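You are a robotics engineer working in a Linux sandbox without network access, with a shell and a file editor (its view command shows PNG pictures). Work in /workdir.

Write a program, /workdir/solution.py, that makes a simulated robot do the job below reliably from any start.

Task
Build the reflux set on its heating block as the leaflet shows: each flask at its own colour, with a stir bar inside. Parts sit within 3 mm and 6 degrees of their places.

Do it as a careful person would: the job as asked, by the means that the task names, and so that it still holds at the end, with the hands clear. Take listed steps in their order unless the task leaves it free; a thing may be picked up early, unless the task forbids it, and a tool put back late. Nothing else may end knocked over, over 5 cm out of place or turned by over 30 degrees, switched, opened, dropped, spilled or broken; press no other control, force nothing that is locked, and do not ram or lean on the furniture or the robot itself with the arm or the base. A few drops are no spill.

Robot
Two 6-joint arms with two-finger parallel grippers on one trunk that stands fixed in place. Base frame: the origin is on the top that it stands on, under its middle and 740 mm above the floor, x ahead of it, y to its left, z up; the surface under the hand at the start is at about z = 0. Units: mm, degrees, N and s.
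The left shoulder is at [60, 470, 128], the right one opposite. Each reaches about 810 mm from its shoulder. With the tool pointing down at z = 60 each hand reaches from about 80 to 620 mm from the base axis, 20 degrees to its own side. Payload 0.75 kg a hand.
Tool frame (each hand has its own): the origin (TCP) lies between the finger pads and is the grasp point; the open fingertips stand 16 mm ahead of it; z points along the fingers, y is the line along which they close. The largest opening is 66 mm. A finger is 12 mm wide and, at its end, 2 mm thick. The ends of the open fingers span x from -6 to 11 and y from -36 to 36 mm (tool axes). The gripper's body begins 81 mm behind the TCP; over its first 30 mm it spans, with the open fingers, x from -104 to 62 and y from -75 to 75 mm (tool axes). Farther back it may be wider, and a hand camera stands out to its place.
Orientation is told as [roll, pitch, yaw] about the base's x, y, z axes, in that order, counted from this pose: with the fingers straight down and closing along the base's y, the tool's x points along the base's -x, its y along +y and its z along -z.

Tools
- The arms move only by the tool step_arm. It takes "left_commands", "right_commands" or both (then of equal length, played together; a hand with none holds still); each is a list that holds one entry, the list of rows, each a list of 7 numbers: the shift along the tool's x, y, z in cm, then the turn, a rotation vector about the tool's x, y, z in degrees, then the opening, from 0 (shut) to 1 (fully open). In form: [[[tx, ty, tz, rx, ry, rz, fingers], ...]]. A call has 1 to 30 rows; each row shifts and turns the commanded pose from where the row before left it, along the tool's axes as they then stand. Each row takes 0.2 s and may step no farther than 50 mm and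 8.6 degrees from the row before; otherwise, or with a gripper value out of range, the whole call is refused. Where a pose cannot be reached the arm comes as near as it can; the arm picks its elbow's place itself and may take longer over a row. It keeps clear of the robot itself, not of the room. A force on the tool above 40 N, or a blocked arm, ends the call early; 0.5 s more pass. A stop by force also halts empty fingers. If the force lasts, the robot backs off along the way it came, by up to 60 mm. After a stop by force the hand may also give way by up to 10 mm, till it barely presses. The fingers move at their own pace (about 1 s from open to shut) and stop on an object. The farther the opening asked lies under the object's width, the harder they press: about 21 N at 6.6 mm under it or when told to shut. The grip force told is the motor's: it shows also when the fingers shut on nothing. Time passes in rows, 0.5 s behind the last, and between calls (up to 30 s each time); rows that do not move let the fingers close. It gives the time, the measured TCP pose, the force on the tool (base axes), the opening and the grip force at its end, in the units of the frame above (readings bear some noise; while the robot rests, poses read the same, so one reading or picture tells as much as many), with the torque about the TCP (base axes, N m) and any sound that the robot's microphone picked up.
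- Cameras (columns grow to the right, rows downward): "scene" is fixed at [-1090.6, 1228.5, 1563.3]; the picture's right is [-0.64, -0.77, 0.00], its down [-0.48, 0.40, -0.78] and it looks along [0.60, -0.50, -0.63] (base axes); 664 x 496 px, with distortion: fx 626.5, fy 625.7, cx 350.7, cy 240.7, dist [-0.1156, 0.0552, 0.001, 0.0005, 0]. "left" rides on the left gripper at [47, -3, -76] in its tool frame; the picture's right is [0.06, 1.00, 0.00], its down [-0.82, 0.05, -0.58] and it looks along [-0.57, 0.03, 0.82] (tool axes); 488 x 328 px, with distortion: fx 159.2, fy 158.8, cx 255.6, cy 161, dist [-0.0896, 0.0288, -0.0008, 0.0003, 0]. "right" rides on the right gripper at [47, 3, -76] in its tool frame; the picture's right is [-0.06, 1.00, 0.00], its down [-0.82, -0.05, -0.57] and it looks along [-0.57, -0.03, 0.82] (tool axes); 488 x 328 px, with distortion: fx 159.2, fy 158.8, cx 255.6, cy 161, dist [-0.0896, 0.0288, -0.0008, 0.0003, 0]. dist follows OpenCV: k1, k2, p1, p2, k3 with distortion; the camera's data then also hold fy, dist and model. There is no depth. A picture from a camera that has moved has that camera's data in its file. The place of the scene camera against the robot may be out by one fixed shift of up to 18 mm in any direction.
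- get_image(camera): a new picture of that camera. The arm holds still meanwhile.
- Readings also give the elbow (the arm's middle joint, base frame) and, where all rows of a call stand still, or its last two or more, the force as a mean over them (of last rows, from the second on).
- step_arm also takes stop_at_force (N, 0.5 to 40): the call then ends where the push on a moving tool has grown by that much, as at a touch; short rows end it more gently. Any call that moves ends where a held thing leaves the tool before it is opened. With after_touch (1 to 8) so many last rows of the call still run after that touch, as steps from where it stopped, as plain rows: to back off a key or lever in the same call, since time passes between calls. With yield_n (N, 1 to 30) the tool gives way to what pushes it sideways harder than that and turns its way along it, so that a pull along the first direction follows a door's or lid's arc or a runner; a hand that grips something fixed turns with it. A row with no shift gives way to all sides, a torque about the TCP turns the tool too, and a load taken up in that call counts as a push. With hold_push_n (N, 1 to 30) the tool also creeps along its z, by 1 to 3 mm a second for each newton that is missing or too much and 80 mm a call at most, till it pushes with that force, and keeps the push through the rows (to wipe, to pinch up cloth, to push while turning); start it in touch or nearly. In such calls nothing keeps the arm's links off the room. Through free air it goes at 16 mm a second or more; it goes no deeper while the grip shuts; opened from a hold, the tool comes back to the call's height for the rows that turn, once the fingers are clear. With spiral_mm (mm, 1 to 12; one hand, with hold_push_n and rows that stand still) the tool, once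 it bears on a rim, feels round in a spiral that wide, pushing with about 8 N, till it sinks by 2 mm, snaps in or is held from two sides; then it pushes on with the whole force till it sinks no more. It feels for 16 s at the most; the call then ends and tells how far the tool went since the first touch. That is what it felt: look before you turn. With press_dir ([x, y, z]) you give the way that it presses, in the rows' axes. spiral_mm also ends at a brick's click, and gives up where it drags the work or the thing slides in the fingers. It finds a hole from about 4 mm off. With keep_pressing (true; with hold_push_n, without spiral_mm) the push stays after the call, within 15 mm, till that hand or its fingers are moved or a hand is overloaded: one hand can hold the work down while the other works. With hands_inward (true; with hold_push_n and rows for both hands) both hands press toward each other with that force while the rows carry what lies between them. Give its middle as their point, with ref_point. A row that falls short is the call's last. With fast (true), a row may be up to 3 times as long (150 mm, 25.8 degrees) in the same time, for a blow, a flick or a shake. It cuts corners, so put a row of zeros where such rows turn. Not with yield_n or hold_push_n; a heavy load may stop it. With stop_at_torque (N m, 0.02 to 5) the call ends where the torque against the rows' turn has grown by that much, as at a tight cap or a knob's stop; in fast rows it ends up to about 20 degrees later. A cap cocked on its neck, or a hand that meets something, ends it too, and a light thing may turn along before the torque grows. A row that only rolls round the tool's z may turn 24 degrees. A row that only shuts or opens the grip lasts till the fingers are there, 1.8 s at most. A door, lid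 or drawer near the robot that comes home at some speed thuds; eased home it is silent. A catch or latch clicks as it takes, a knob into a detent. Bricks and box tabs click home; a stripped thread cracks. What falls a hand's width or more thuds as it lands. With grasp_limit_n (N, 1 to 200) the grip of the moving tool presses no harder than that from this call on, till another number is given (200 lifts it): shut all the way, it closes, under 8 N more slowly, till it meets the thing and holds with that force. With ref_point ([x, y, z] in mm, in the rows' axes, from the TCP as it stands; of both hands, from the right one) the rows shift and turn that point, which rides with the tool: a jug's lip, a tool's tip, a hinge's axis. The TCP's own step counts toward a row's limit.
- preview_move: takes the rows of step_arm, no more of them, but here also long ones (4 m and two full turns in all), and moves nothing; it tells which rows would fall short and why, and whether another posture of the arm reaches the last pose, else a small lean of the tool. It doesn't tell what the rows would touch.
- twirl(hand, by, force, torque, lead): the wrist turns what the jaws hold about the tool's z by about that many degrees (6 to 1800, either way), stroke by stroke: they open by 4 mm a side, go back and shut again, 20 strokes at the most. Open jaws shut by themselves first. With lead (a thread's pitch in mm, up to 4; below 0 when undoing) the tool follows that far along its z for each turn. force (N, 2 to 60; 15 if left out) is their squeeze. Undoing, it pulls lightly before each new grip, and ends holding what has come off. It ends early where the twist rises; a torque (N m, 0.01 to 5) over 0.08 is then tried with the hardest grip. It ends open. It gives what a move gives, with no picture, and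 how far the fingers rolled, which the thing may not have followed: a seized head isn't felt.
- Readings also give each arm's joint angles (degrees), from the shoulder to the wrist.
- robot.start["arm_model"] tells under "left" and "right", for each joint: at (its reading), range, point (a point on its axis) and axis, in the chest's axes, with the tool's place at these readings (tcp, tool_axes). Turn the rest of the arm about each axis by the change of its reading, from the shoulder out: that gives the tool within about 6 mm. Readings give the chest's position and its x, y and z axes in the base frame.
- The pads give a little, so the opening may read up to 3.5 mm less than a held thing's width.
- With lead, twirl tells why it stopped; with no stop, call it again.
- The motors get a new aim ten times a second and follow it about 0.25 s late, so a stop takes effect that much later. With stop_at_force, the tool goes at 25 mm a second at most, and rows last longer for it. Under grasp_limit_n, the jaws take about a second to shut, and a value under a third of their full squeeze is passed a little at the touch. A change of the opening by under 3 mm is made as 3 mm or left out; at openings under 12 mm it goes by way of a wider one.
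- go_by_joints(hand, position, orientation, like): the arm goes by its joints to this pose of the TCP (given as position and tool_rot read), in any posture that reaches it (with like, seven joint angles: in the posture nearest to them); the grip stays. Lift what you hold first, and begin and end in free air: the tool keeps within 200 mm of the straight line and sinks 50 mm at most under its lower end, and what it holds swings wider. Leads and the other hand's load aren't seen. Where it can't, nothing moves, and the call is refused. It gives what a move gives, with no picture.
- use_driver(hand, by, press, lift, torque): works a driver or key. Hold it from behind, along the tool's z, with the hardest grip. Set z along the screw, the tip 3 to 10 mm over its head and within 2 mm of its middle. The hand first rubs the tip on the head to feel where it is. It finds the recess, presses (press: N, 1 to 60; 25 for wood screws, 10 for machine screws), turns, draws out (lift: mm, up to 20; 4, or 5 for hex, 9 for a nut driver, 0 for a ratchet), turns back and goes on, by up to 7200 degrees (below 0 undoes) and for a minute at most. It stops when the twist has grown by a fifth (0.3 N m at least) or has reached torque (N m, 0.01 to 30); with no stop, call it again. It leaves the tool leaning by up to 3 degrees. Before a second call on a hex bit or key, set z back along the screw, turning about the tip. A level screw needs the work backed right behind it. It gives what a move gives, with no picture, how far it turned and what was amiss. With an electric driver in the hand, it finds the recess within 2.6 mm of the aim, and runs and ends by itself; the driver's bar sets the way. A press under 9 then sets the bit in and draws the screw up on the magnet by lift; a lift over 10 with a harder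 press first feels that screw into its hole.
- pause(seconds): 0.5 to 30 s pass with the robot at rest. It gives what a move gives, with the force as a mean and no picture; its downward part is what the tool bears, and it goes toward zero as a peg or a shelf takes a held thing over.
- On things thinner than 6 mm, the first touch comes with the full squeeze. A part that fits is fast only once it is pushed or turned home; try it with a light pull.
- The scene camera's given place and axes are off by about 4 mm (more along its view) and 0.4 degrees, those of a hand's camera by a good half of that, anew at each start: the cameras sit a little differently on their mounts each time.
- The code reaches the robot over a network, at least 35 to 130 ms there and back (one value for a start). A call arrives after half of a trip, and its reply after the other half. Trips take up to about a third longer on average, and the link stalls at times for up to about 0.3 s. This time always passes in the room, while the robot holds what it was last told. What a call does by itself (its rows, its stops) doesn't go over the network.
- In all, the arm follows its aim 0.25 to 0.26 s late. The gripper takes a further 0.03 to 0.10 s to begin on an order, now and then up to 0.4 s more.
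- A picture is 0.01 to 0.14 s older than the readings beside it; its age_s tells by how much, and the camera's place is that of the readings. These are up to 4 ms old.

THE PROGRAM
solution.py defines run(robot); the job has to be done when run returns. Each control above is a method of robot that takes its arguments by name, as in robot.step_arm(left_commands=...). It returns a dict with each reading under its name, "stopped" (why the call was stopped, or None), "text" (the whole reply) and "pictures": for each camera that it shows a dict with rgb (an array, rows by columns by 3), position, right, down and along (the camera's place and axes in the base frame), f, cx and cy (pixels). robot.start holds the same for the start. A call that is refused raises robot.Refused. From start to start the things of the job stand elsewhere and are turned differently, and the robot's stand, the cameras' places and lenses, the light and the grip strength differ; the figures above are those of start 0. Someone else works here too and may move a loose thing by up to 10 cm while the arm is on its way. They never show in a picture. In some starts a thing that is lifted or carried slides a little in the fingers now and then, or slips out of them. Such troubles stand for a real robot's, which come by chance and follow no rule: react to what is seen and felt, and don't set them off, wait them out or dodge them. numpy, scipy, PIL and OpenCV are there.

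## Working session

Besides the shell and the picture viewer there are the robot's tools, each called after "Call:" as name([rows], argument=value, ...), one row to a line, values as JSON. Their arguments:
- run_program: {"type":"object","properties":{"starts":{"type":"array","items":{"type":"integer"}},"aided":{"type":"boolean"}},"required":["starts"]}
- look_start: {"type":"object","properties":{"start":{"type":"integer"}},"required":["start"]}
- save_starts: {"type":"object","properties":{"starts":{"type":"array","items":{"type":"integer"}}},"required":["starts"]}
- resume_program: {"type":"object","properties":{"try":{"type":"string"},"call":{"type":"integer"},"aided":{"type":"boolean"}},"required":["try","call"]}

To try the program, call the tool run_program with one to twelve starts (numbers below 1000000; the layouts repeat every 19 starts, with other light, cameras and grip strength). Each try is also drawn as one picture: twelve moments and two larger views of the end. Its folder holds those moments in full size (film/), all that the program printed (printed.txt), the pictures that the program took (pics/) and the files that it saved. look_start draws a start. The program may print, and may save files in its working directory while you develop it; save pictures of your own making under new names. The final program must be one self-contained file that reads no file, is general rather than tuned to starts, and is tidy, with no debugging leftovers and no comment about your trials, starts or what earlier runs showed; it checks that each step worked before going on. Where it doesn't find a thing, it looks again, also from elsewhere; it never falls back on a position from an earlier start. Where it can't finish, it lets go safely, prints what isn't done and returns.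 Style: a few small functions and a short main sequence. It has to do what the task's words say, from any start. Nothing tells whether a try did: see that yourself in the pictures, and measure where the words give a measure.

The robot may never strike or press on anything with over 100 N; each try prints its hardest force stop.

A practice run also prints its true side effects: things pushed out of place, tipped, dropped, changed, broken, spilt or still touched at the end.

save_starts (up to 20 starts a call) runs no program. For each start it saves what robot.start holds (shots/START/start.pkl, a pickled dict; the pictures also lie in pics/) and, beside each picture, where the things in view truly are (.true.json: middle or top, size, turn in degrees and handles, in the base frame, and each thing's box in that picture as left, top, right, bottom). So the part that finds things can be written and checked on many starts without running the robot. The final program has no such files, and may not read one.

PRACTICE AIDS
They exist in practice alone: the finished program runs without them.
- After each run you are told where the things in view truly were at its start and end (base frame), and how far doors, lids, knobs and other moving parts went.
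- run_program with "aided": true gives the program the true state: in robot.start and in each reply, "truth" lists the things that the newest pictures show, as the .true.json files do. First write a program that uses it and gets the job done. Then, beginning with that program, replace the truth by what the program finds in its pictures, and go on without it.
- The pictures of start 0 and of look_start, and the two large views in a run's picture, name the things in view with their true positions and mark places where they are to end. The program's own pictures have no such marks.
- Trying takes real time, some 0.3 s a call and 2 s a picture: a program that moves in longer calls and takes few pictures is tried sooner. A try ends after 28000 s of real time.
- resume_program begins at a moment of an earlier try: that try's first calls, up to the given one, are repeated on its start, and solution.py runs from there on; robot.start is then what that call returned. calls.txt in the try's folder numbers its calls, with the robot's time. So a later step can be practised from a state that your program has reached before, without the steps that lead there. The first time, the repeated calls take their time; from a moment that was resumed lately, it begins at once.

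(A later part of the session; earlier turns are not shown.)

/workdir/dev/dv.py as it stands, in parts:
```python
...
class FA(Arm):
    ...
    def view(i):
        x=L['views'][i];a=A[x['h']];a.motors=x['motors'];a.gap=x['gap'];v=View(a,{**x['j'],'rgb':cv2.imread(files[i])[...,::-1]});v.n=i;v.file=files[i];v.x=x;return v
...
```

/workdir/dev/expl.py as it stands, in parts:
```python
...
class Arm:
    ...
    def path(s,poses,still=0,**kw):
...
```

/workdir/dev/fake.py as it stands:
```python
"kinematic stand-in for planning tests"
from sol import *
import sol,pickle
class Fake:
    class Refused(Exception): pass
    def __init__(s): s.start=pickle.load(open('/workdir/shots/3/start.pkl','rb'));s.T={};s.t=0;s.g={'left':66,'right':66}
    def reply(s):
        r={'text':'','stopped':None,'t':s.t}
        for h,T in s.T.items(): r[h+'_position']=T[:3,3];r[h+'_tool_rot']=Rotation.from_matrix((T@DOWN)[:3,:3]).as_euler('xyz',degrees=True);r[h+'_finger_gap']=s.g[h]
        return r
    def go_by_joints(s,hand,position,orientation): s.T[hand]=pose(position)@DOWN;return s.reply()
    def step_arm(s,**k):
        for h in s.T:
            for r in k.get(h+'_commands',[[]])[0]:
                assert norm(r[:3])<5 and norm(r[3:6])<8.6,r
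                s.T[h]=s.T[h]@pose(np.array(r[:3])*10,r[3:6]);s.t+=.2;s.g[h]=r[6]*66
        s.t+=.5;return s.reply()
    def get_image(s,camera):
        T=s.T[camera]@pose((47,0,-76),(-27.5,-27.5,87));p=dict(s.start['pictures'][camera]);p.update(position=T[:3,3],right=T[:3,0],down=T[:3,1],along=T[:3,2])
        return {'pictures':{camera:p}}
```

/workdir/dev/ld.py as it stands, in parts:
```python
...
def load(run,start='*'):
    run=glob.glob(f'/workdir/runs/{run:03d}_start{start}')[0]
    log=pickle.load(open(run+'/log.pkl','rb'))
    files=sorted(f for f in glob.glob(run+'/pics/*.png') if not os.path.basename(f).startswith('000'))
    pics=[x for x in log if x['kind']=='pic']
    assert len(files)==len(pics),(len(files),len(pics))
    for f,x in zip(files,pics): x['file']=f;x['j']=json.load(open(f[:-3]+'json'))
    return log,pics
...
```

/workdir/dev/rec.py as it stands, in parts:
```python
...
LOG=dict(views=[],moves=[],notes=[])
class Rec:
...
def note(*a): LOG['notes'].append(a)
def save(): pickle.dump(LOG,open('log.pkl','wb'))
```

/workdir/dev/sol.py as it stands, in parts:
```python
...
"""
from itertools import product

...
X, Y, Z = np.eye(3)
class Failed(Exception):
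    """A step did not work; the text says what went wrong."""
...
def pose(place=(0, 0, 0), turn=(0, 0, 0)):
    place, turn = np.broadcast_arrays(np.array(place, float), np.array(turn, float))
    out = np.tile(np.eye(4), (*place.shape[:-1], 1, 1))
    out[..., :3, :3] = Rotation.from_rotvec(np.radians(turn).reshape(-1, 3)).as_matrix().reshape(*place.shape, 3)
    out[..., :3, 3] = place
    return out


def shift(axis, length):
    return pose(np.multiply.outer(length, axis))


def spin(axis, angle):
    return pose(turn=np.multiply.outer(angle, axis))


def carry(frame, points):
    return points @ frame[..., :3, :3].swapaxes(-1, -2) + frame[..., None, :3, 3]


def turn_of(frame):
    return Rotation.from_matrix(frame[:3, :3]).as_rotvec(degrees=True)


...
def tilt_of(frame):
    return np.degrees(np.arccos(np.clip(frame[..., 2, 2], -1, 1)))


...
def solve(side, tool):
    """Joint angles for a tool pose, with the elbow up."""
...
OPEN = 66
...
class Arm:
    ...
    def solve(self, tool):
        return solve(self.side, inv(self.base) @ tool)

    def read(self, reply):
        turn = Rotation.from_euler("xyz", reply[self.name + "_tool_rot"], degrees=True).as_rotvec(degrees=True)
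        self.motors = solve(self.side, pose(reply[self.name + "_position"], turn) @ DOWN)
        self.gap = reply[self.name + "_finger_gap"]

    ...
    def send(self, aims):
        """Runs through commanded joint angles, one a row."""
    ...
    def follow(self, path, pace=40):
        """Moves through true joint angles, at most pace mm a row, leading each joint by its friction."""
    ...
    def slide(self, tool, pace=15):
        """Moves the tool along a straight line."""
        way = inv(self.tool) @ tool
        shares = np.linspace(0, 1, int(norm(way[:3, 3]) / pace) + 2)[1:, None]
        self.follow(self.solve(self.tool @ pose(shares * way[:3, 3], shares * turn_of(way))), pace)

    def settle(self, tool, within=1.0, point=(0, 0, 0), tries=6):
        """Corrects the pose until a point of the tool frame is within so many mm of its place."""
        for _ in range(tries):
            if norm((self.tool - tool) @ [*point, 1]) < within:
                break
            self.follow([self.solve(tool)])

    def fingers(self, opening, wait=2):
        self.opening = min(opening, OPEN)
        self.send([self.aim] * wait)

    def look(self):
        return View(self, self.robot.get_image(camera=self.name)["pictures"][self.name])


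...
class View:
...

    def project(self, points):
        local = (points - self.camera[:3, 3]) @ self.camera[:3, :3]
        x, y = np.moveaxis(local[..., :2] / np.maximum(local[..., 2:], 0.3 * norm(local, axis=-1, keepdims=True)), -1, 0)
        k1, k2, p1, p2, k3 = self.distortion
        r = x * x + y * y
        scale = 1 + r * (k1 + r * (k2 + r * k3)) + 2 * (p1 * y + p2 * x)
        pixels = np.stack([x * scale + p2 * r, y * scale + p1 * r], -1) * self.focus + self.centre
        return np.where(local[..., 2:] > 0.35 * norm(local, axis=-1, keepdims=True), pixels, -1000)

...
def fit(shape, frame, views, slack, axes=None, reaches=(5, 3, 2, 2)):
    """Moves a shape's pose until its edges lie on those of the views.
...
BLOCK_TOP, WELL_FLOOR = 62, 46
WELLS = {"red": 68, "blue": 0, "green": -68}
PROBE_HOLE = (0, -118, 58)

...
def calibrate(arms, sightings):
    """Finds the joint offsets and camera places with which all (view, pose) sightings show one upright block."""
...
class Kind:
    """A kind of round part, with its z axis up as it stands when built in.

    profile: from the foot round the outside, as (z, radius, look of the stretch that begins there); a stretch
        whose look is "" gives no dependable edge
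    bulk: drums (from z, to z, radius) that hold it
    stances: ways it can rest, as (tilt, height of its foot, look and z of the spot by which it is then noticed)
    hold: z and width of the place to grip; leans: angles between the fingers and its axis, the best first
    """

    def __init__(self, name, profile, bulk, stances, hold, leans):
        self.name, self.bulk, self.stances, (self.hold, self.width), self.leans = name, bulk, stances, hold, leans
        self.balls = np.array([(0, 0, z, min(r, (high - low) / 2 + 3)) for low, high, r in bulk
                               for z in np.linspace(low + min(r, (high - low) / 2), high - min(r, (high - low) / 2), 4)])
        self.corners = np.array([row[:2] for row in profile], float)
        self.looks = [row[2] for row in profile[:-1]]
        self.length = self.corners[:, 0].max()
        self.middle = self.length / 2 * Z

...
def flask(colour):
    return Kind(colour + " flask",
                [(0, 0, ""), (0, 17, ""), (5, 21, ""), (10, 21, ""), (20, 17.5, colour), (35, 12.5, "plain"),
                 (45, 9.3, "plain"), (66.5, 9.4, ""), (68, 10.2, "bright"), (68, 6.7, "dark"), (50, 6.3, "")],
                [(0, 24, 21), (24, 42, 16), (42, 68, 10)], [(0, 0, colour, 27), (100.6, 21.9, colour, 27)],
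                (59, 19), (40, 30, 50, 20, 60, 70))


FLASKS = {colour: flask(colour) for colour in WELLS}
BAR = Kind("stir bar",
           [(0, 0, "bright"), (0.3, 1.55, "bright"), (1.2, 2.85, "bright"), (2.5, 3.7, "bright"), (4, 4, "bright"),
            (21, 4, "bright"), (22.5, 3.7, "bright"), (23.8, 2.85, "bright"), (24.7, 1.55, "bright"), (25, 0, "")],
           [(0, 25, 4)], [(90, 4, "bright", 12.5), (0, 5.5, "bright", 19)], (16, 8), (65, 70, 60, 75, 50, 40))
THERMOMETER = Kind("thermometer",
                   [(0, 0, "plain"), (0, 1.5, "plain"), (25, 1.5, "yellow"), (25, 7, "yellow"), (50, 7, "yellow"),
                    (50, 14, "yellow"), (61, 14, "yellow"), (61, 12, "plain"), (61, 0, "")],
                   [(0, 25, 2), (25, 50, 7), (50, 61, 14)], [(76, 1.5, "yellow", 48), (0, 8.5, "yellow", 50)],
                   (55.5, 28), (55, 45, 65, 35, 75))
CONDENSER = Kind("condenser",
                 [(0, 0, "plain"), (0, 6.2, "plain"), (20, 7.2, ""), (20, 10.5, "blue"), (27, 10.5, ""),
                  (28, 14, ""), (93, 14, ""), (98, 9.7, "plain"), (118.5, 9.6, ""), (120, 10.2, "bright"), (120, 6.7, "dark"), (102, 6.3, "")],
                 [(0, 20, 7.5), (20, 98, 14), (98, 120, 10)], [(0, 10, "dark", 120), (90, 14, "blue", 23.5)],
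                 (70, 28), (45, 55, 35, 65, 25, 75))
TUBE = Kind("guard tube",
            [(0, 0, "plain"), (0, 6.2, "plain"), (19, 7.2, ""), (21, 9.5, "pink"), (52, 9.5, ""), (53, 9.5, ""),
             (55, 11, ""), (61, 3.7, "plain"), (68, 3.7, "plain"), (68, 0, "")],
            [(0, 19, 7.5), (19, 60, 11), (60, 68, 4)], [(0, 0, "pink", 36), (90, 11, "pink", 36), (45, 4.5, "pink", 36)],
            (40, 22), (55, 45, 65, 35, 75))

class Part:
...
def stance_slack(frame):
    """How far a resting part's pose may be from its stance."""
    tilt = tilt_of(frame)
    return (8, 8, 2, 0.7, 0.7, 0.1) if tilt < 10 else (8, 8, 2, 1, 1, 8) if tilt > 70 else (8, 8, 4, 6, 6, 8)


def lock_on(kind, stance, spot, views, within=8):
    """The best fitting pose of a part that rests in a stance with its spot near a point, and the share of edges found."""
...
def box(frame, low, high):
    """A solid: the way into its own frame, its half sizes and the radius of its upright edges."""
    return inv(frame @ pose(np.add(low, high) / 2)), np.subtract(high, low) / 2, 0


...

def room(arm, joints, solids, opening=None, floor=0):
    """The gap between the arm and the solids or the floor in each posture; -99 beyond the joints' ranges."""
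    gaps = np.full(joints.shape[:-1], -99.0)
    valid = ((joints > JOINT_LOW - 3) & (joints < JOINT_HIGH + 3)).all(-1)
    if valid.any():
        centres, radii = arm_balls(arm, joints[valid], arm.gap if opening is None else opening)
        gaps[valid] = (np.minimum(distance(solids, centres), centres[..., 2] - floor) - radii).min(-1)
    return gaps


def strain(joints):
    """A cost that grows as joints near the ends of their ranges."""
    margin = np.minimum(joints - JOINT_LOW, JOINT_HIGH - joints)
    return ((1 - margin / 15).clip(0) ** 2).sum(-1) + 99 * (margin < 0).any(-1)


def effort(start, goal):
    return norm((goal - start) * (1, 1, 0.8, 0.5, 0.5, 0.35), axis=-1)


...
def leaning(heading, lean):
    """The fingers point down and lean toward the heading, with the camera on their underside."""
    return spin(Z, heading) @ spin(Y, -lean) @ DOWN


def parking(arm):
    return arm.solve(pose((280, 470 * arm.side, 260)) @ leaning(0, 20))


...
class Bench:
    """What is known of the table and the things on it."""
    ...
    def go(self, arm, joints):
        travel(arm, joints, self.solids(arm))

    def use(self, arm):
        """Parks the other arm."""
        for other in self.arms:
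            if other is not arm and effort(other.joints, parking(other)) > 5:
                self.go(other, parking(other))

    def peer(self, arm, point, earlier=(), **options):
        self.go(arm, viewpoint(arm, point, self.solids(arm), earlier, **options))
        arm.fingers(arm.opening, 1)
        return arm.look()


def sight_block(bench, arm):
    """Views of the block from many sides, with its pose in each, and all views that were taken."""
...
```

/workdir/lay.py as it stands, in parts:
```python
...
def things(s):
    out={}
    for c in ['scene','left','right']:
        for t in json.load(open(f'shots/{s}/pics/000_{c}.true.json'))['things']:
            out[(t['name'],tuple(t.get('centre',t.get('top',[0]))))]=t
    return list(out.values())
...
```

View /workdir/v/a.png

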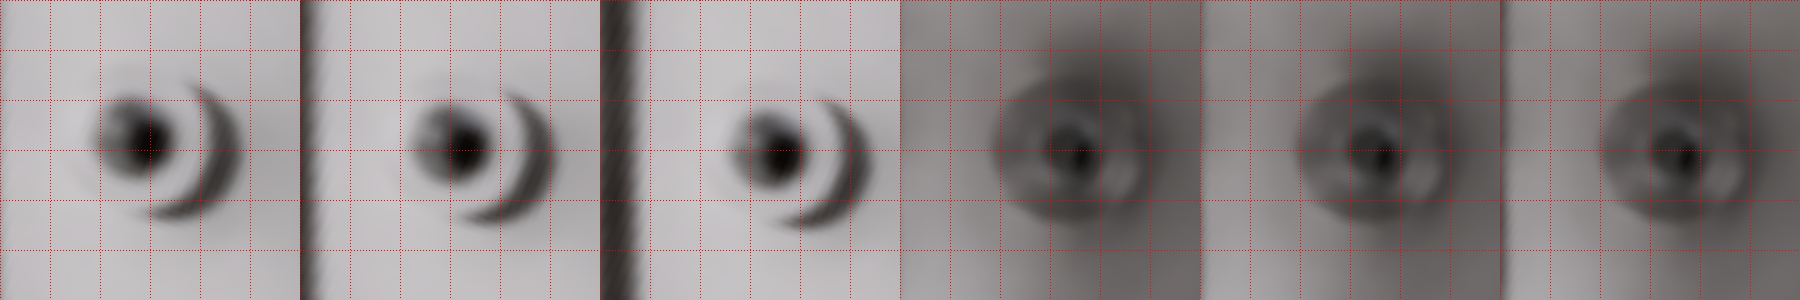

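```bash
cd /workdir/src; python3 - <<'E'
s=open('d_parts.py').read()
s=s.replace('''(20, 17.5, colour), (35, 12.5, "plain"),
                 (45, 9.3, "plain"), (66.5, 9.4, ""), (68, 10.2, "bright"), (68, 6.7, "dark")''','''(20, 18.3, colour), (35.8, 12.7, "plain"),
                 (45.2, 9.3, "plain"), (66.5, 9.7, ""), (68, 10.6, "bright"), (68, 7.0, "dark")''')
s=s.replace('(118.5, 9.6, ""), (120, 10.2, "bright"), (120, 6.7, "dark")','(118.5, 9.8, ""), (120, 10.6, "bright"), (120, 7.0, "dark")')
s=s.replace('(0, 6.2, "plain"), (20, 7.2, ""), (20, 10.5, "blue"), (27, 10.5, "")','(0, 6.3, "plain"), (20, 7.1, ""), (20.2, 10.7, "blue"), (27, 10.7, "")')
s=s.replace('(0, 6.2, "plain"), (19, 7.2, ""), (21, 9.5, "pink"), (52, 9.5, ""), (53, 9.5, ""),','(0, 6.3, "plain"), (19, 7.1, ""), (21.7, 9.6, "pink"), (51.6, 9.6, ""),')
s=s.replace('(0, 1.5, "plain"), (25, 1.5, "yellow"), (25, 7, "yellow"), (50, 7, "yellow"),','(0, 1.3, "plain"), (25, 1.4, "yellow"), (25.2, 6.8, "yellow"), (49.6, 7, "yellow"),').replace('(50, 14, "yellow")','(49.7, 13.6, "yellow")')
s=s.replace("hold: z and width of the place to grip; leans: angles between the fingers and its axis, the best first","""hold: z and width of the place to grip, and how far ahead of the TCP it is gripped
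    leans: angles between the fingers and its axis, the best first""")
s=s.replace("self.name, self.bulk, self.stances, (self.hold, self.width), self.leans = name, bulk, stances, hold, leans","""self.name, self.bulk, self.stances, self.leans = name, bulk, stances, leans
        self.hold, self.width, self.bite = hold""")
s=s.replace("(59, 19)","(60, 19, 7)").replace("(16, 8)","(17, 8, 13)").replace("(55.5, 28)","(55.5, 28, 6)").replace("(70, 28)","(70, 28, 4)").replace("(40, 22)","(40, 22, 7)")
open('d_parts.py','w').write(s)
s=open('c_view.py').read()
s=s.replace("PROBE_HOLE = (0, -118, 58)","PROBE_HOLE = -120")
s=s.replace('''    def project(self''','''    def from_hand(self):
        """The same picture with the camera placed in the tool's frame, for what the hand holds."""
        other = copy(self)
        other.camera = inv(self.tool) @ self.camera
        return other

    def project(self''')
open('c_view.py','w').write(s)
s=open('a_core.py').read()
s=s.replace("from itertools","from copy import copy\nfrom itertools")
open('a_core.py','w').write(s)
s=open('e_plan.py').read()
s=s.replace("def room(arm, joints, solids, opening=None, floor=0):","def room(arm, joints, solids, opening=None):")
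s=s.replace("or the floor in each posture; -99 beyond the joints' ranges.","or the table in each posture; fingertips may go down to the table.")
s=s.replace("centres[..., 2] - floor)","centres[..., 2] + 12 * (radii < 8))")
open('e_plan.py','w').write(s)
E
cat > h_hands.py <<'E'


# ---------------------------------------------------------------- picking and placing

APPROACH = 45
HEADINGS = np.arange(0, 360, 10)


def awkwardness(arm, tools, moves, solids, opening):
    """A cost for each tool pose, from how tight it is there and after each (rise, step back)."""
    joints = arm.solve(np.array([shift(Z, rise) @ tools @ shift(Z, -back) for rise, back in moves]))
    gaps = room(arm, joints, solids, opening).min(0)
    return strain(joints).max(0) + ((12 - gaps).clip(0) / 4) ** 2 + 99 * (gaps < 1.5)


def placings(bench, arm, part, grip, seat):
    """Tool poses that bring a part, held so, to its seat, and their costs."""
    tools = seat @ spin(Z, HEADINGS) @ inv(grip)
    moves = ((0, 0), (0, 20), (0, APPROACH), (20, 0), (40, 0))
    load, arm.load = arm.load, None
    costs = awkwardness(arm, tools, moves, bench.solids(arm, [part]), part.kind.width + 14)
    arm.load = load
    return tools, costs


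def best_grasp(bench, arm, part, seat):
    """The cost, tool pose and opening of the best way to take a part so that it can be brought to its seat."""
    kind, options = part.kind, [(99, None, None, None)]
    tilt = tilt_of(part.frame)
    frame = pose(part.frame[:3, 3]) @ spin(Z, np.degrees(np.arctan2(part.frame[1, 2], part.frame[0, 2]))) @ spin(Y, tilt)
    frames = [frame, frame @ pose(kind.length * Z, 180 * X)] if kind is BAR and tilt > 45 else [frame]
    rolls = HEADINGS if tilt < 60 else np.array([0]) if kind is BAR else np.array([0, -8, 8])
    solids = bench.solids(arm)
    for frame, (rank, lean) in product(frames, enumerate(kind.leans)):
        if rank / 3 > min(option[0] for option in options):
            continue
        grasp = shift(Z, kind.hold) @ leaning(0, lean) @ pose((-1, 0, -kind.bite))
        tools = frame @ spin(Z, rolls) @ grasp
        tips = carry(tools, np.array([(x, y * (kind.width / 2 + 2), 16) for x in (-6, 11) for y in (1, -1)]))
        tools = shift(Z, (1.3 - tips[..., 2].min(1)).clip(0)) @ tools
        common = rank / 3 + placings(bench, arm, part, inv(grasp), seat)[1].min() + effort(arm.joints, arm.solve(tools)) / 150
        common += 5 * np.abs(tools[:, 2, 1])
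        for spare, extra in ((26, 0), (14, 0.5)):
            costs = common + extra + awkwardness(arm, tools, ((0, 0), (0, 20), (0, APPROACH), (30, 0)), solids, kind.width + spare)
            options.append((costs.min(), tools[costs.argmin()], kind.width + spare, frame))
    return min(options, key=lambda option: option[0])


def measure(bench, arm, part, views):
    """Finds a part anew in close views, near the place where it was."""
    stance = min(part.kind.stances, key=lambda s: abs(s[0] - tilt_of(part.frame)))
    frame, share = lock_on(part.kind, stance, carry(part.frame, stance[3] * Z[None])[0], views, 10)
    print(f"   measure {part.kind.name} {share:.2f} moved {Part(part.kind, frame).middle - part.middle} axis {frame[:3, 2]}")
    if share < 0.4:
        raise Failed(f"the {part.kind.name} is not where it was")
    part.frame = frame


def pick(bench, arm, part, seat):
    kind, views = part.kind, []
    arm.opening = OPEN
    for _ in range(2):
        views.append(bench.peer(arm, part.middle, views, leans=(15, 30, 45) if tilt_of(part.frame) < 30 else (-15, 5, 25)))
    measure(bench, arm, part, views)
    cost, tool, opening, part.frame = best_grasp(bench, arm, part, seat)
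    if cost >= 99:
        raise Failed(f"the {kind.name} cannot be gripped")
    grip = inv(tool) @ part.frame
    print(f"   grasp cost {cost:.1f} opening {opening} lean {180 - tilt_of(grip):.0f} tool {tool[:3, 3]} {tool[:3, 2]}")
    arm.fingers(opening)
    bench.go(arm, arm.solve(tool @ shift(Z, -APPROACH)))
    arm.slide(tool @ shift(Z, -22))
    arm.settle(tool @ shift(Z, -22), 1.5)
    views.append(arm.look())
    frame, share = fit(kind, part.frame, views, stance_slack(part.frame))
    print(f"   last look {share:.2f} moved {frame[:3, 3] - part.frame[:3, 3]}")
    part.frame = frame
    tool = frame @ inv(grip)
    arm.slide(tool @ shift(Z, -5), 8)
    arm.settle(tool, 0.7, (0, 0, 12))
    arm.look()
    arm.fingers(0, 6)
    arm.grip = inv(arm.tool) @ part.frame
    print(f"   gap {arm.gap} err {(inv(tool) @ arm.tool)[:3, 3]} {turn_of(inv(tool) @ arm.tool)}")
    if abs(arm.gap - kind.width + 1) > 3.5:
        raise Failed(f"the fingers missed the {kind.name}")
    arm.load = part
    arm.slide(shift(Z, 32) @ arm.tool, 8)
    measure_grip(arm, [arm.look()])


def measure_grip(arm, views):
    """Finds how the load sits in the fingers."""
    kind = arm.load.kind
    grip, share = fit(kind, arm.grip, [view.from_hand() for view in views], (2, 1, 2, 1, 3, 1), shift(Z, kind.bite))
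    print(f"   grip {share:.2f} tip moved {grip[:3, 3] - arm.grip[:3, 3]} turned {turn_of(grip @ inv(arm.grip))} gap {arm.gap}")
    arm.grip = grip


def aligned(arm, seat):
    """The tool pose nearest to the present one that puts the load on the seat's axis, with its foot at the seat."""
    return seat @ spin(Z, turn_of(inv(seat) @ arm.tool @ arm.grip)[2]) @ inv(arm.grip)


def lower(arm, goal):
    """Goes straight down to a tool pose, or until the load rests on something. Gives the height that is left."""
    sag, stalls = arm.sag.copy(), 0
    for _ in range(25):
        height = (arm.tool - goal)[2, 3]
        if height < 0.5 or stalls == 3:
            break
        step = min(height + 0.5, 3)
        arm.follow([arm.solve(shift(Z, height - step) @ goal)])
        stalls = stalls + 1 if height - (arm.tool - goal)[2, 3] < 0.3 * step else 0
        print("      ", (arm.tool - goal) @ arm.grip[:, 3], arm.robot.last[arm.name + "_wrist_force"])
        arm.sag = sag.copy()
    arm.send([arm.motors - sag])
    return (arm.tool - goal)[2, 3]


def place(bench, arm, seat, depth, host=None):
    """Lowers the load by depth into its seat, which rides on the host part if there is one, and lets go."""
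    part = arm.load
    tools, costs = placings(bench, arm, part, arm.grip, seat)
    costs += effort(arm.joints, arm.solve(tools)) / 150
    if costs.min() >= 99:
        raise Failed(f"the {part.kind.name} cannot be brought to its place")
    tool, views = tools[costs.argmin()], []
    print(f"   place cost {costs.min():.1f} {tool[:3, 2]} {arm.solve(tool)}")
    for side in (30, -30):
        bench.go(arm, arm.solve(shift(Z, depth + 22) @ tool @ shift(Y, side)))
        arm.fingers(0, 1)
        views.append(arm.look())
    bench.go(arm, arm.solve(shift(Z, depth + 14) @ tool))
    views.append(arm.look())
    measure_grip(arm, views)
    if host:
        frame, share = fit(host.kind, host.frame, views, (2, 2, 1, 0.3, 0.3, 0.1))
        print(f"   host {share:.2f} moved {(frame - host.frame) @ [0, 0, host.kind.length, 1]}")
        seat, host.frame = frame @ inv(host.frame) @ seat, frame
    tool = aligned(arm, pose(seat[:3, 3]))
    arm.settle(shift(Z, depth + 7) @ tool, 1, arm.grip[:3, 3])
    arm.settle(shift(Z, depth + 4) @ tool, 0.6, arm.grip[:3, 3])
    arm.look()
    left = lower(arm, shift(Z, 0 if part.kind is BAR else -4) @ tool)
    arm.look()
    print(f"   lowered, left {left - 4:.1f}")
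    part.frame = arm.tool @ arm.grip
    arm.fingers(part.kind.width + 14, 5)
    arm.load = None
    arm.slide(arm.tool @ shift(Z, -APPROACH), 10)
    arm.look()
E
cat > ../dev/x2.py <<'E'
from rec import *
from sol import *
import json
def from_truth(b,robot):
    s=None
    T={t['name']:t['centre'] for t in robot.start['truth']}
    import os,sys;sys.path.insert(0,'/workdir');import lay;cwd=os.getcwd();s=int(cwd.split('start')[-1])%19;os.chdir('/workdir');th=lay.things(s);os.chdir(cwd)
    b.fixtures=[box(b.block,(-70,-165,0),(62,141,33)),box(b.block,(-39,-138,0),(39,109,62))]
    for t in th:
        n=t['name'];c=np.array(t['centre']);sz=np.array(t['size']);F=pose(c,t['yaw']*Z)
        if 'stand' in n: b.fixtures.append(box(F,-sz/2,sz/2));continue
        if 'leaflet' in n: b.fixtures.append(box(pose(c*[1,1,0],(t['yaw']+90)*Z)@pose((-96,0,0),20*Y),(0,-215,-20),(200,215,290)));continue
        k=FLASKS[n.split('-')[0]] if 'flask' in n else BAR if 'bar' in n else CONDENSER if 'cond' in n else TUBE if 'tube' in n else THERMOMETER
        b.parts.append(Part(k,pose(c)@spin(Z,t['yaw']-90)@spin(Y,t['tilt'])@shift(Z,-k.length/2)))
def setup(robot):
    b=Bench(robot);S=[]
    for arm in b.arms:
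        b.use(arm);s,v=sight_block(b,arm);S+=s
    LOG['block']=b.block=calibrate(b.arms,S);from_truth(b,robot);return b
def inspect(b,arm,part):
    views=[];arm.opening=OPEN
    for _ in range(3): views.append(b.peer(arm,carry(part.frame,np.array([[0,0,part.kind.length-15]]))[0],views,leans=(15,30,45)))
    f,q=fit(part.kind,part.frame,views,(3,3,3,3,3,.1));note('insp',part.kind.name,f,[v.n for v in views]);part.frame=f
    print(f'   inspect {q:.2f} foot {(inv(b.block)@f)[:3,3]} axis {f[:3,2]}')
def run(robot):
    robot=Rec(robot)
    try:
        b=setup(robot);L,R=b.arms;free=list(b.parts);F={};C={}
        def job(kind,seat,depth,host=None,arms=b.arms):
            opts=[(best_grasp(b,a,p,seat)[0],i,a,p) for i,(a,p) in enumerate(product(arms,[p for p in free if p.kind is kind]))]
            if not opts: return
            c,_,a,p=min(opts);print(robot.t,kind.name,a.name,p.middle,'%.1f'%c,'view',len(LOG['views']),'call',robot.n);free.remove(p);b.use(a)
            if host and kind is not BAR: inspect(b,a,host)
            if host: seat=pose(carry(host.frame,np.array([[0,0,host.kind.length-depth]]))[0])
            pick(b,a,p,seat);place(b,a,seat,depth,host)
            if kind is BAR: b.parts.remove(p)
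            else: inspect(b,a,p)
            return p
        for c in('green','blue','red'): F[c]=job(FLASKS[c],b.block@pose((0,WELLS[c],WELL_FLOOR)),16,arms=[L])
        for c in F: job(BAR,F[c].frame@shift(Z,65),3,F[c],arms=[L])
        job(THERMOMETER,b.block@pose((0,PROBE_HOLE,62-25)),25)
        for c in('red','blue','green'): C[c]=job(CONDENSER,F[c].frame@shift(Z,48),20,F[c])
        for c in C: job(TUBE,C[c].frame@shift(Z,101),19,C[c])
    except Failed as e: print('FAILED',e)
    finally: save()
E
cd ..; ./build.sh; printf "import sys\nsys.path.insert(0,'/workdir/dev')\nfrom x2 import run\n" > solution.py
cd dev; cat > t.py <<'E'
from fake import *
import time,x2,os,json
np.set_printoptions(precision=2,suppress=True,linewidth=190)
BL=json.load(open('blocks.json'))
for s in range(19):
    r=Fake();b=Bench(r);b.block=pose((*BL[str(s)][:2],0));r.start['truth']=[]
    os.makedirs(f'/tmp/start{s}',exist_ok=True);os.chdir(f'/tmp/start{s}');x2.from_truth(b,r)
    for a in b.arms: a.motors=parking(a)
    free=list(b.parts);out=[];t=time.time()
    for k,y,z in [(FLASKS[c],WELLS[c],46) for c in('green','blue','red')]+[(BAR,y,111) for y in(-68,0,68)]+[(THERMOMETER,-120,37)]+[(k,y,z) for k,z in((CONDENSER,94),(TUBE,195)) for y in(68,0,-68)]:
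        seat=b.block@pose((0,y,z));o=[(*best_grasp(b,a,p,seat),a,p) for a in b.arms for p in free if p.kind is k]
        if not o: continue
        c,tool,op,fr,a,p=min(o,key=lambda x:x[0]);out.append('%s%s %.1f/%d'%(k.name[:2],a.name[0].upper(),c,0 if tool is None else round(180-tilt_of(inv(tool)@fr))));free.remove(p);p.frame=seat
        if k is BAR: b.parts.remove(p)
    print(s,' '.join(out),'%.0fs'%(time.time()-t))
E
python3 t.py
```

```text
0 grL 1.1/40 blL 1.0/40 reL 1.0/40 stL 3.7/65 stL 3.7/65 thL 99.0/0 coR 0.4/45 coR 0.5/45 coR 0.5/45 guR 0.5/55 guL 0.7/55 guR 1.2/45 4s
1 grL 1.1/40 blL 1.0/40 reL 1.0/40 stL 3.6/65 stL 4.1/65 stL 99.0/0 thR 0.8/55 coR 0.4/45 coR 0.5/45 coR 0.5/45 guR 0.5/55 guR 0.9/55 5s
2 grL 1.1/40 blL 1.0/40 reL 1.0/40 stL 3.9/65 stL 7.6/75 stL 99.0/0 thL 99.0/0 coR 0.6/45 coR 0.6/45 coR 0.6/45 guL 0.7/55 guR 0.8/55 guR 0.8/55 5s
3 grL 1.0/40 blL 1.0/40 reL 1.0/40 stL 3.8/65 stL 3.9/65 stL 7.7/70 thR 0.7/55 coR 0.5/45 coR 0.5/45 coR 0.5/45 guR 0.5/55 guL 0.8/55 guR 2.3/35 5s
4 grL 1.0/40 blL 1.0/40 reL 1.0/40 stL 4.2/65 stL 10.7/50 stL 99.0/0 thR 5.9/75 coR 0.5/45 coR 0.5/45 coR 0.5/45 guR 0.5/55 guL 0.7/55 guL 99.0/0 3s
5 grL 1.0/40 blL 1.0/40 reL 1.0/40 stL 4.1/65 stL 3.8/65 stL 4.5/65 thL 99.0/0 coR 0.5/45 coR 0.6/45 coR 0.6/45 guR 0.6/55 guR 0.8/55 guL 2.8/55 3s
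6 grL 1.0/40 blL 1.0/40 reL 1.0/40 stL 3.8/65 stL 4.0/40 stL 4.2/65 thL 99.0/0 coR 0.4/45 coR 0.5/45 coR 0.5/45 guR 0.6/55 guR 1.1/45 guL 3.8/35 3s
7 grL 1.1/40 blL 1.0/40 reL 1.0/40 stL 4.0/65 thL 99.0/0 coR 0.4/45 coR 0.5/45 coR 0.5/45 guR 0.6/55 guR 0.8/55 guR 6.8/45 3s
8 grL 1.1/40 blL 1.0/40 reL 1.0/40 stL 3.9/65 stL 4.2/70 stL 99.0/0 thR 0.6/55 coR 0.4/45 coR 0.5/45 coR 0.5/45 guR 0.6/55 guR 0.6/55 guR 8.5/75 4s
9 grL 1.0/40 blL 1.0/40 reL 1.0/40 stL 3.7/65 stL 4.0/65 stL 5.7/65 thL 99.0/0 coR 0.5/45 coR 0.5/45 coR 0.6/45 guL 0.6/55 guR 0.9/55 guR 1.0/55 3s
10 grL 1.1/40 reL 1.0/40 stL 4.8/70 stL 8.0/70 thL 99.0/0 coR 0.5/45 coR 0.4/45 coR 0.5/45 guL 0.7/55 guR 1.8/55 guR 2.1/35 3s
11 grL 1.0/40 blL 1.0/40 reL 1.0/40 stL 3.8/65 stL 3.9/65 stL 4.0/65 thR 0.6/55 coR 0.5/45 coR 0.5/45 coR 0.5/45 guR 0.5/55 guL 0.7/55 guR 6.3/75 4s
12 grL 1.0/40 blL 1.0/40 reL 1.0/40 stL 3.7/65 stL 3.8/65 stL 3.9/65 thR 0.7/55 coR 0.5/45 coR 0.5/45 coR 0.5/45 guR 0.6/55 guR 0.7/55 guL 0.8/55 3s
13 grL 1.1/40 blL 1.0/40 reL 1.0/40 stL 3.7/65 stL 3.7/65 stL 6.8/50 thL 99.0/0 coR 0.4/45 coR 0.5/45 coR 0.5/45 guR 0.6/55 guR 1.3/45 guL 2.9/75 5s
14 grL 1.0/40 blL 1.0/40 reL 1.0/40 stL 3.8/65 stL 4.0/65 stL 6.6/75 thR 1.4/65 coR 0.4/45 coR 0.5/45 coR 0.5/45 guR 0.6/55 guL 0.7/55 guR 3.0/35 6s
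15 grL 1.1/40 blL 1.0/40 reL 1.0/40 stL 6.3/50 stL 99.0/0 thL 99.0/0 coR 0.4/45 coR 0.5/45 coR 0.5/45 guR 1.0/45 guR 1.1/45 guL 99.0/0 5s
16 grL 1.1/40 blL 1.0/40 reL 1.0/40 stL 3.9/65 stL 3.9/65 stL 99.0/0 thR 2.1/65 coL 0.7/45 coR 0.5/45 coR 0.5/45 guR 1.0/55 guR 0.6/55 guR 2.6/75 3s
17 grL 1.1/40 blL 1.0/40 reL 1.0/40 stL 4.1/65 stL 5.4/65 stL 99.0/0 thR 1.4/65 coR 0.4/45 coR 0.4/45 coR 0.5/45 guR 5.3/55 guL 99.0/0 guL 99.0/0 3s
18 grL 1.0/40 blL 1.0/40 reL 1.0/40 stL 3.7/65 stL 3.7/65 stL 4.0/65 thL 99.0/0 coR 0.4/45 coR 0.5/45 coR 0.5/45 guR 0.5/55 guL 0.6/55 guR 0.7/55 3s
```

Call:
run_program(starts=[12], aided=true)

```text
start 12: the program ran to its end; ended at 851 s after 858 calls; force stops 0; side effects: rf guard2 is still touched; rf guard2 does not stay where it was left; picture: runs/009_start12/film.png
truly, at the start (base frame, mm): red-banded flask middle [347.0, 339.0, 34.0], turned -96.0 degrees; short stir bar middle [402.0, 435.0, 4.0], turned 117.0 degrees; air condenser middle [393.0, -112.0, 70.0], turned -94.0 degrees; guard tube middle [426.0, -39.0, 34.0], turned -98.0 degrees; blue-banded flask middle [308.0, 513.0, 34.0], turned -42.0 degrees; short stir bar middle [114.0, 305.0, 4.0], turned 50.0 degrees; air condenser middle [389.0, -167.0, 70.0], turned -94.0 degrees; guard tube middle [315.0, -193.0, 34.0], turned 25.0 degrees; green-banded flask middle [426.0, 206.0, 34.0], turned -25.0 degrees; short stir bar middle [99.0, 207.0, 4.0], turned 42.0 degrees; air condenser middle [385.0, -222.0, 70.0], turned -94.0 degrees; guard tube middle [461.0, -144.0, 34.0], turned -62.0 degrees; dial thermometer middle [212.0, -291.0, 39.0], turned 164.0 degrees; condenser stand middle [389.0, -167.0, 15.0], turned -94.0 degrees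; guard tube stand middle [163.0, -207.0, 17.0], turned -62.0 degrees; stir bar stand middle [258.0, 350.0, 7.0], turned -90.0 degrees
truly, at the end (base frame, mm): red-banded flask middle [309.0, 180.0, 81.0], turned -159.0 degrees; short stir bar middle [308.0, 177.0, 63.0], turned -154.0 degrees; air condenser middle [308.0, 43.0, 155.0], turned -91.0 degrees; guard tube middle [426.0, -39.0, 34.0], turned -98.0 degrees; blue-banded flask middle [307.0, 111.0, 81.0], turned -173.0 degrees; short stir bar middle [308.0, 110.0, 54.0], turned -65.0 degrees; air condenser middle [307.0, 111.0, 155.0], turned -82.0 degrees; guard tube middle [309.0, 181.0, 229.0], turned 118.0 degrees; green-banded flask middle [308.0, 43.0, 81.0], turned -36.0 degrees; air condenser middle [309.0, 180.0, 155.0], turned -108.0 degrees; guard tube middle [275.0, 101.0, 267.0], turned -71.0 degrees; dial thermometer middle [308.0, -8.0, 69.0], turned 41.0 degrees; stir bar stand middle [258.0, 350.0, 7.0], turned -90.0 degrees; condenser stand middle [388.0, -167.0, 15.0], turned -95.0 degrees; reflux leaflet middle [605.0, 224.0, 133.0], turned -99.0 degrees; guard tube stand middle [163.0, -207.0, 17.0], turned -62.0 degrees
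 2.25  0.39 15.36  0.  ] [1.3, 2.5, 2.9]
       [ 0.32 -0.08 10.32  0.  ] [3.2, 2.6, 3.2]
       [0.44 0.05 7.25 0.  ] [-1.2, -1.4, 0.7]
       [ 2.87 -0.37  5.46  0.  ] [1.6, 0.5, 2.9]
       [-0.01  0.92  3.13  0.  ] [0.1, 0.5, 3.9]
       [0.38 1.86 2.38 0.  ] [7.6, 8.4, 2.9]
       [-0.06  1.36  2.45  0.  ] [-1.1, 1.9, 4.6]
       [0.05 1.36 2.46 0.  ] [3.2, 4.6, 8.0]
   lowered, left -0.7
   inspect 0.54 foot [ -0.08 -69.16  93.4 ] axis [0. 0. 1.]
726.4 guard tube right [ 315. -193.   34.] 0.3 view 159 call 728
   inspect 0.58 foot [ 0.07 68.57 93.31] axis [-0. -0.  1.]
   measure guard tube 0.53 moved [ 5.22 -1.16  0.03] axis [-0.  0.  1.]
   grasp cost 0.1 opening 48 lean 55 tool [ 315.83 -191.37   44.85] [ 0.69 -0.44 -0.57]
   last look 0.57 moved [ 0.24 -0.01 -0.08]
   gap 20.5 err [-0.08  1.22  0.9 ] [-0.01 -0.18 -0.2 ]
   grip 0.59 tip moved [0.1  0.71 0.54] turned [-0.12  1.64  0.18] gap 20.5
   place cost 0.5 [ 0.42  0.72 -0.55] [ 71.82  36.66  50.01 -16.58  38.09  19.09]
   grip 0.38 tip moved [ 1.38  0.47 -1.27] turned [-0.04  2.23  0.06] gap 20.5
   host 0.47 moved [ 0.1   0.18 -0.01  0.  ]
       [ 0.41  1.22 29.83  0.  ] [2.6, 5.9, 5.0]
       [-0.43  1.39 29.22  0.  ] [3.7, 13.9, 2.5]
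       [ 0.2  -0.05 25.35  0.  ] [5.8, 17.1, 3.8]
       [ 0.63 -0.17 18.33  0.  ] [6.7, 20.2, 4.1]
       [-0.07  0.74 17.17  0.  ] [7.2, 19.4, 4.2]
       [-0.86 -0.7  14.15  0.  ] [5.3, 20.4, 3.7]
       [-0.03 -0.33 14.9   0.  ] [-1.2, -3.8, 0.9]
       [ 0.34 -0.07 11.93  0.  ] [-6.4, -16.7, -5.1]
       [ 0.51  0.28 11.05  0.  ] [5.6, 16.5, 3.3]
       [0.09 0.2  9.03 0.  ] [4.9, 16.6, 3.9]
       [ 1.13 -0.24  6.46  0.  ] [6.8, 17.5, 4.3]
       [0.7  0.51 6.11 0.  ] [2.8, 6.9, 5.7]
       [-0.67  0.07  5.95  0.  ] [-3.3, -6.1, -0.8]
       [0.27 0.56 6.18 0.  ] [-0.4, -2.7, 4.1]
   lowered, left 2.1
   inspect 0.60 foot [  0.61  70.68 195.62] axis [-0.01 -0.05  1.  ]
805.8 guard tube right [ 461. -144.   34.] 0.5 view 176 call 812
   inspect 0.68 foot [-1.84  1.66 93.54] axis [ 0.   -0.02  1.  ]
   measure guard tube 0.49 moved [ 5.08 -0.5  -0.4 ] axis [ 0.   -0.01  1.  ]
   grasp cost 0.1 opening 48 lean 55 tool [ 468.55 -149.12   44.4 ] [-0.39  0.72 -0.57]
   last look 0.56 moved [0.04 0.31 0.69]
   gap 20.5 err [-0.99  1.34  0.29] [ 0.16 -0.15 -0.22]
   grip 0.46 tip moved [ 0.5   1.01 -2.52] turned [-0.74 -0.42  1.08] gap 20.5
   place cost 0.3 [-0.26  0.77 -0.58] [ 54.57  35.24  51.2   47.43  63.79 -66.63]
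FAILED the right arm has no clear way
```

```bash
cd /workdir/runs/009*; grep -v '^       \[' printed.txt | cut -c1-130 | grep -v -e 'place cost' -e 'grasp cost' -e 'measure' -e 'last look'
```

```text
98.5 green flask left [426. 206.  34.] 99.0 view 19 call 73
   gap 18.0 err [ 0.37 -0.08 -0.43] [ 0.08 -0.09  0.05]
   grip 0.87 tip moved [-0.27  0.13 -0.15] turned [ 0.27 -1.29 -0.22] gap 18.0
   grip 0.76 tip moved [ 0.03 -0.03  0.35] turned [ 0.13  0.08 -0.1 ] gap 18.0
   lowered, left 0.5
   inspect 0.62 foot [  0.91 -68.83  46.07] axis [0. 0. 1.]
165.3 blue flask left [308. 513.  34.] 1.1 view 33 call 140
   gap 18.4 err [ 0.08 -1.59 -1.99] [0.25 0.4  0.05]
   grip 0.85 tip moved [-0.8  -0.3  -0.87] turned [-0.21 -0.95  0.17] gap 18.4
   grip 0.68 tip moved [-0.96 -1.8  -0.03] turned [ 0.14 -1.38 -0.12] gap 18.4
   lowered, left 13.2
   inspect 0.21 foot [-1.34 -2.09 56.35] axis [0.06 0.04 1.  ]
227.5 red flask left [347. 339.  34.] 0.9 view 47 call 204
   gap 18.0 err [-0.9  -0.59  1.64] [ 0.   -0.43  0.1 ]
   grip 0.87 tip moved [-1.17 -0.23 -0.51] turned [-0.17 -1.09  0.11] gap 18.0
   grip 0.74 tip moved [-0.82 -0.73  0.66] turned [-0.18 -0.81  0.08] gap 18.0
   lowered, left 1.1
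   inspect 0.60 foot [ 0.93 68.18 45.77] axis [-0. -0.  1.]
290.7 stir bar left [ 99. 207.   4.] 3.5 view 61 call 271
   gap 6.5 err [ 0.17 -0.61  1.24] [0.08 0.02 0.2 ]
   grip 0.40 tip moved [ 0.62 -0.86  0.69] turned [ 0.11 -0.07 -0.16] gap 6.5
   grip 0.23 tip moved [-1.21  1.13 -1.18] turned [-0.13 -0.05  0.17] gap 6.5
   host 0.67 moved [-0.31  0.1  -0.26  0.  ]
   lowered, left -4.5
335.5 stir bar left [114. 305.   4.] 3.8 view 72 call 315
   gap 6.5 err [ 0.42 -0.42  1.48] [-0.05  0.22  0.12]
   grip 0.33 tip moved [ 0.27 -0.42  0.47] turned [ 0.04 -0.07 -0.05] gap 6.5
   grip 0.68 tip moved [ 0.26  0.96 -0.61] turned [-0.1   0.17  0.11] gap 6.5
   host 0.18 moved [-1.56 -0.32 -0.89  0.  ]
   lowered, left -4.0
379.1 stir bar left [402. 435.   4.] 3.7 view 83 call 360
   gap 6.5 err [-1.83 -1.26 -0.17] [ 0.32 -0.1   0.04]
   grip 0.47 tip moved [-0.42 -0.65  0.23] turned [ 0.07 -0.09 -0.11] gap 6.5
   grip 0.74 tip moved [-0.22 -0.23 -0.36] turned [ 0.05  0.1  -0.09] gap 6.5
   host 0.73 moved [ 0.2  -0.14  0.21  0.  ]
   lowered, left -4.2
425.1 thermometer right [ 212. -291.   39.] 0.8 view 94 call 407
   gap 26.3 err [ 0.53 -0.24 -0.91] [0.08 0.03 0.12]
   grip 0.51 tip moved [-0.16  0.29  0.82] turned [-0.28  1.61  0.41] gap 26.3
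   grip 0.60 tip moved [ 0.55 -1.14 -0.62] turned [ 0.58  0.95 -0.88] gap 26.3
   lowered, left -0.7
   inspect 0.56 foot [  -0.04 -118.94   36.53] axis [-0.01 -0.02  1.  ]
502.3 condenser right [ 385. -222.   70.] 0.4 view 108 call 481
   inspect 0.77 foot [ 0.76 68.24 45.65] axis [-0.01 -0.01  1.  ]
   gap 26.6 err [ 0.29  0.45 -0.17] [ 0.41 -0.18  0.12]
   grip 0.98 tip moved [-0.27  0.17  1.69] turned [ 0.34  0.22 -0.34] gap 26.6
   grip 0.79 tip moved [ 0.48 -0.59  2.82] turned [-0.05  0.65  0.08] gap 26.6
   host 0.59 moved [0.14 0.07 0.23 0.  ]
   lowered, left -3.4
   inspect 0.58 foot [ 0.77 68.53 93.04] axis [-0.01 -0.    1.  ]
577.7 condenser right [ 389. -167.   70.] 0.4 view 125 call 562
   inspect 0.16 foot [-2.95 -4.51 54.56] axis [0.06 0.1  0.99]
   gap 26.6 err [-0.46  0.95 -1.12] [ 0.26  0.11 -0.72]
   grip 0.92 tip moved [-0.27  0.02  2.17] turned [ 0.62  0.06 -0.62] gap 26.3
   grip 0.84 tip moved [-0.43  0.19  0.48] turned [ 0.05 -0.56 -0.06] gap 26.3
   host 0.15 moved [-0.27 -0.18  0.08  0.  ]
   lowered, left -5.9
   inspect 0.54 foot [-0.94  0.68 93.34] axis [-0.   -0.01  1.  ]
650.0 condenser right [ 393. -112.   70.] 0.3 view 142 call 640
   inspect 0.73 foot [  0.64 -68.51  45.67] axis [ 0.   -0.01  1.  ]
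   gap 26.6 err [ 0.72 -0.04  0.7 ] [-0.02  0.1   0.27]
   grip 0.92 tip moved [-0.71 -0.21  1.25] turned [ 0.38 -0.52 -0.36] gap 26.6
   grip 0.89 tip moved [0.17 0.18 1.19] turned [-0.12  0.33  0.13] gap 26.3
   host 0.59 moved [ 0.05  0.07 -0.08  0.  ]
   lowered, left -0.7
   inspect 0.54 foot [ -0.08 -69.16  93.4 ] axis [0. 0. 1.]
726.4 guard tube right [ 315. -193.   34.] 0.3 view 159 call 728
   inspect 0.58 foot [ 0.07 68.57 93.31] axis [-0. -0.  1.]
   gap 20.5 err [-0.08  1.22  0.9 ] [-0.01 -0.18 -0.2 ]
   grip 0.59 tip moved [0.1  0.71 0.54] turned [-0.12  1.64  0.18] gap 20.5
   grip 0.38 tip moved [ 1.38  0.47 -1.27] turned [-0.04  2.23  0.06] gap 20.5
   host 0.47 moved [ 0.1   0.18 -0.01  0.  ]
   lowered, left 2.1
   inspect 0.60 foot [  0.61  70.68 195.62] axis [-0.01 -0.05  1.  ]
805.8 guard tube right [ 461. -144.   34.] 0.5 view 176 call 812
   inspect 0.68 foot [-1.84  1.66 93.54] axis [ 0.   -0.02  1.  ]
   gap 20.5 err [-0.99  1.34  0.29] [ 0.16 -0.15 -0.22]
   grip 0.46 tip moved [ 0.5   1.01 -2.52] turned [-0.74 -0.42  1.08] gap 20.5
FAILED the right arm has no clear way
```

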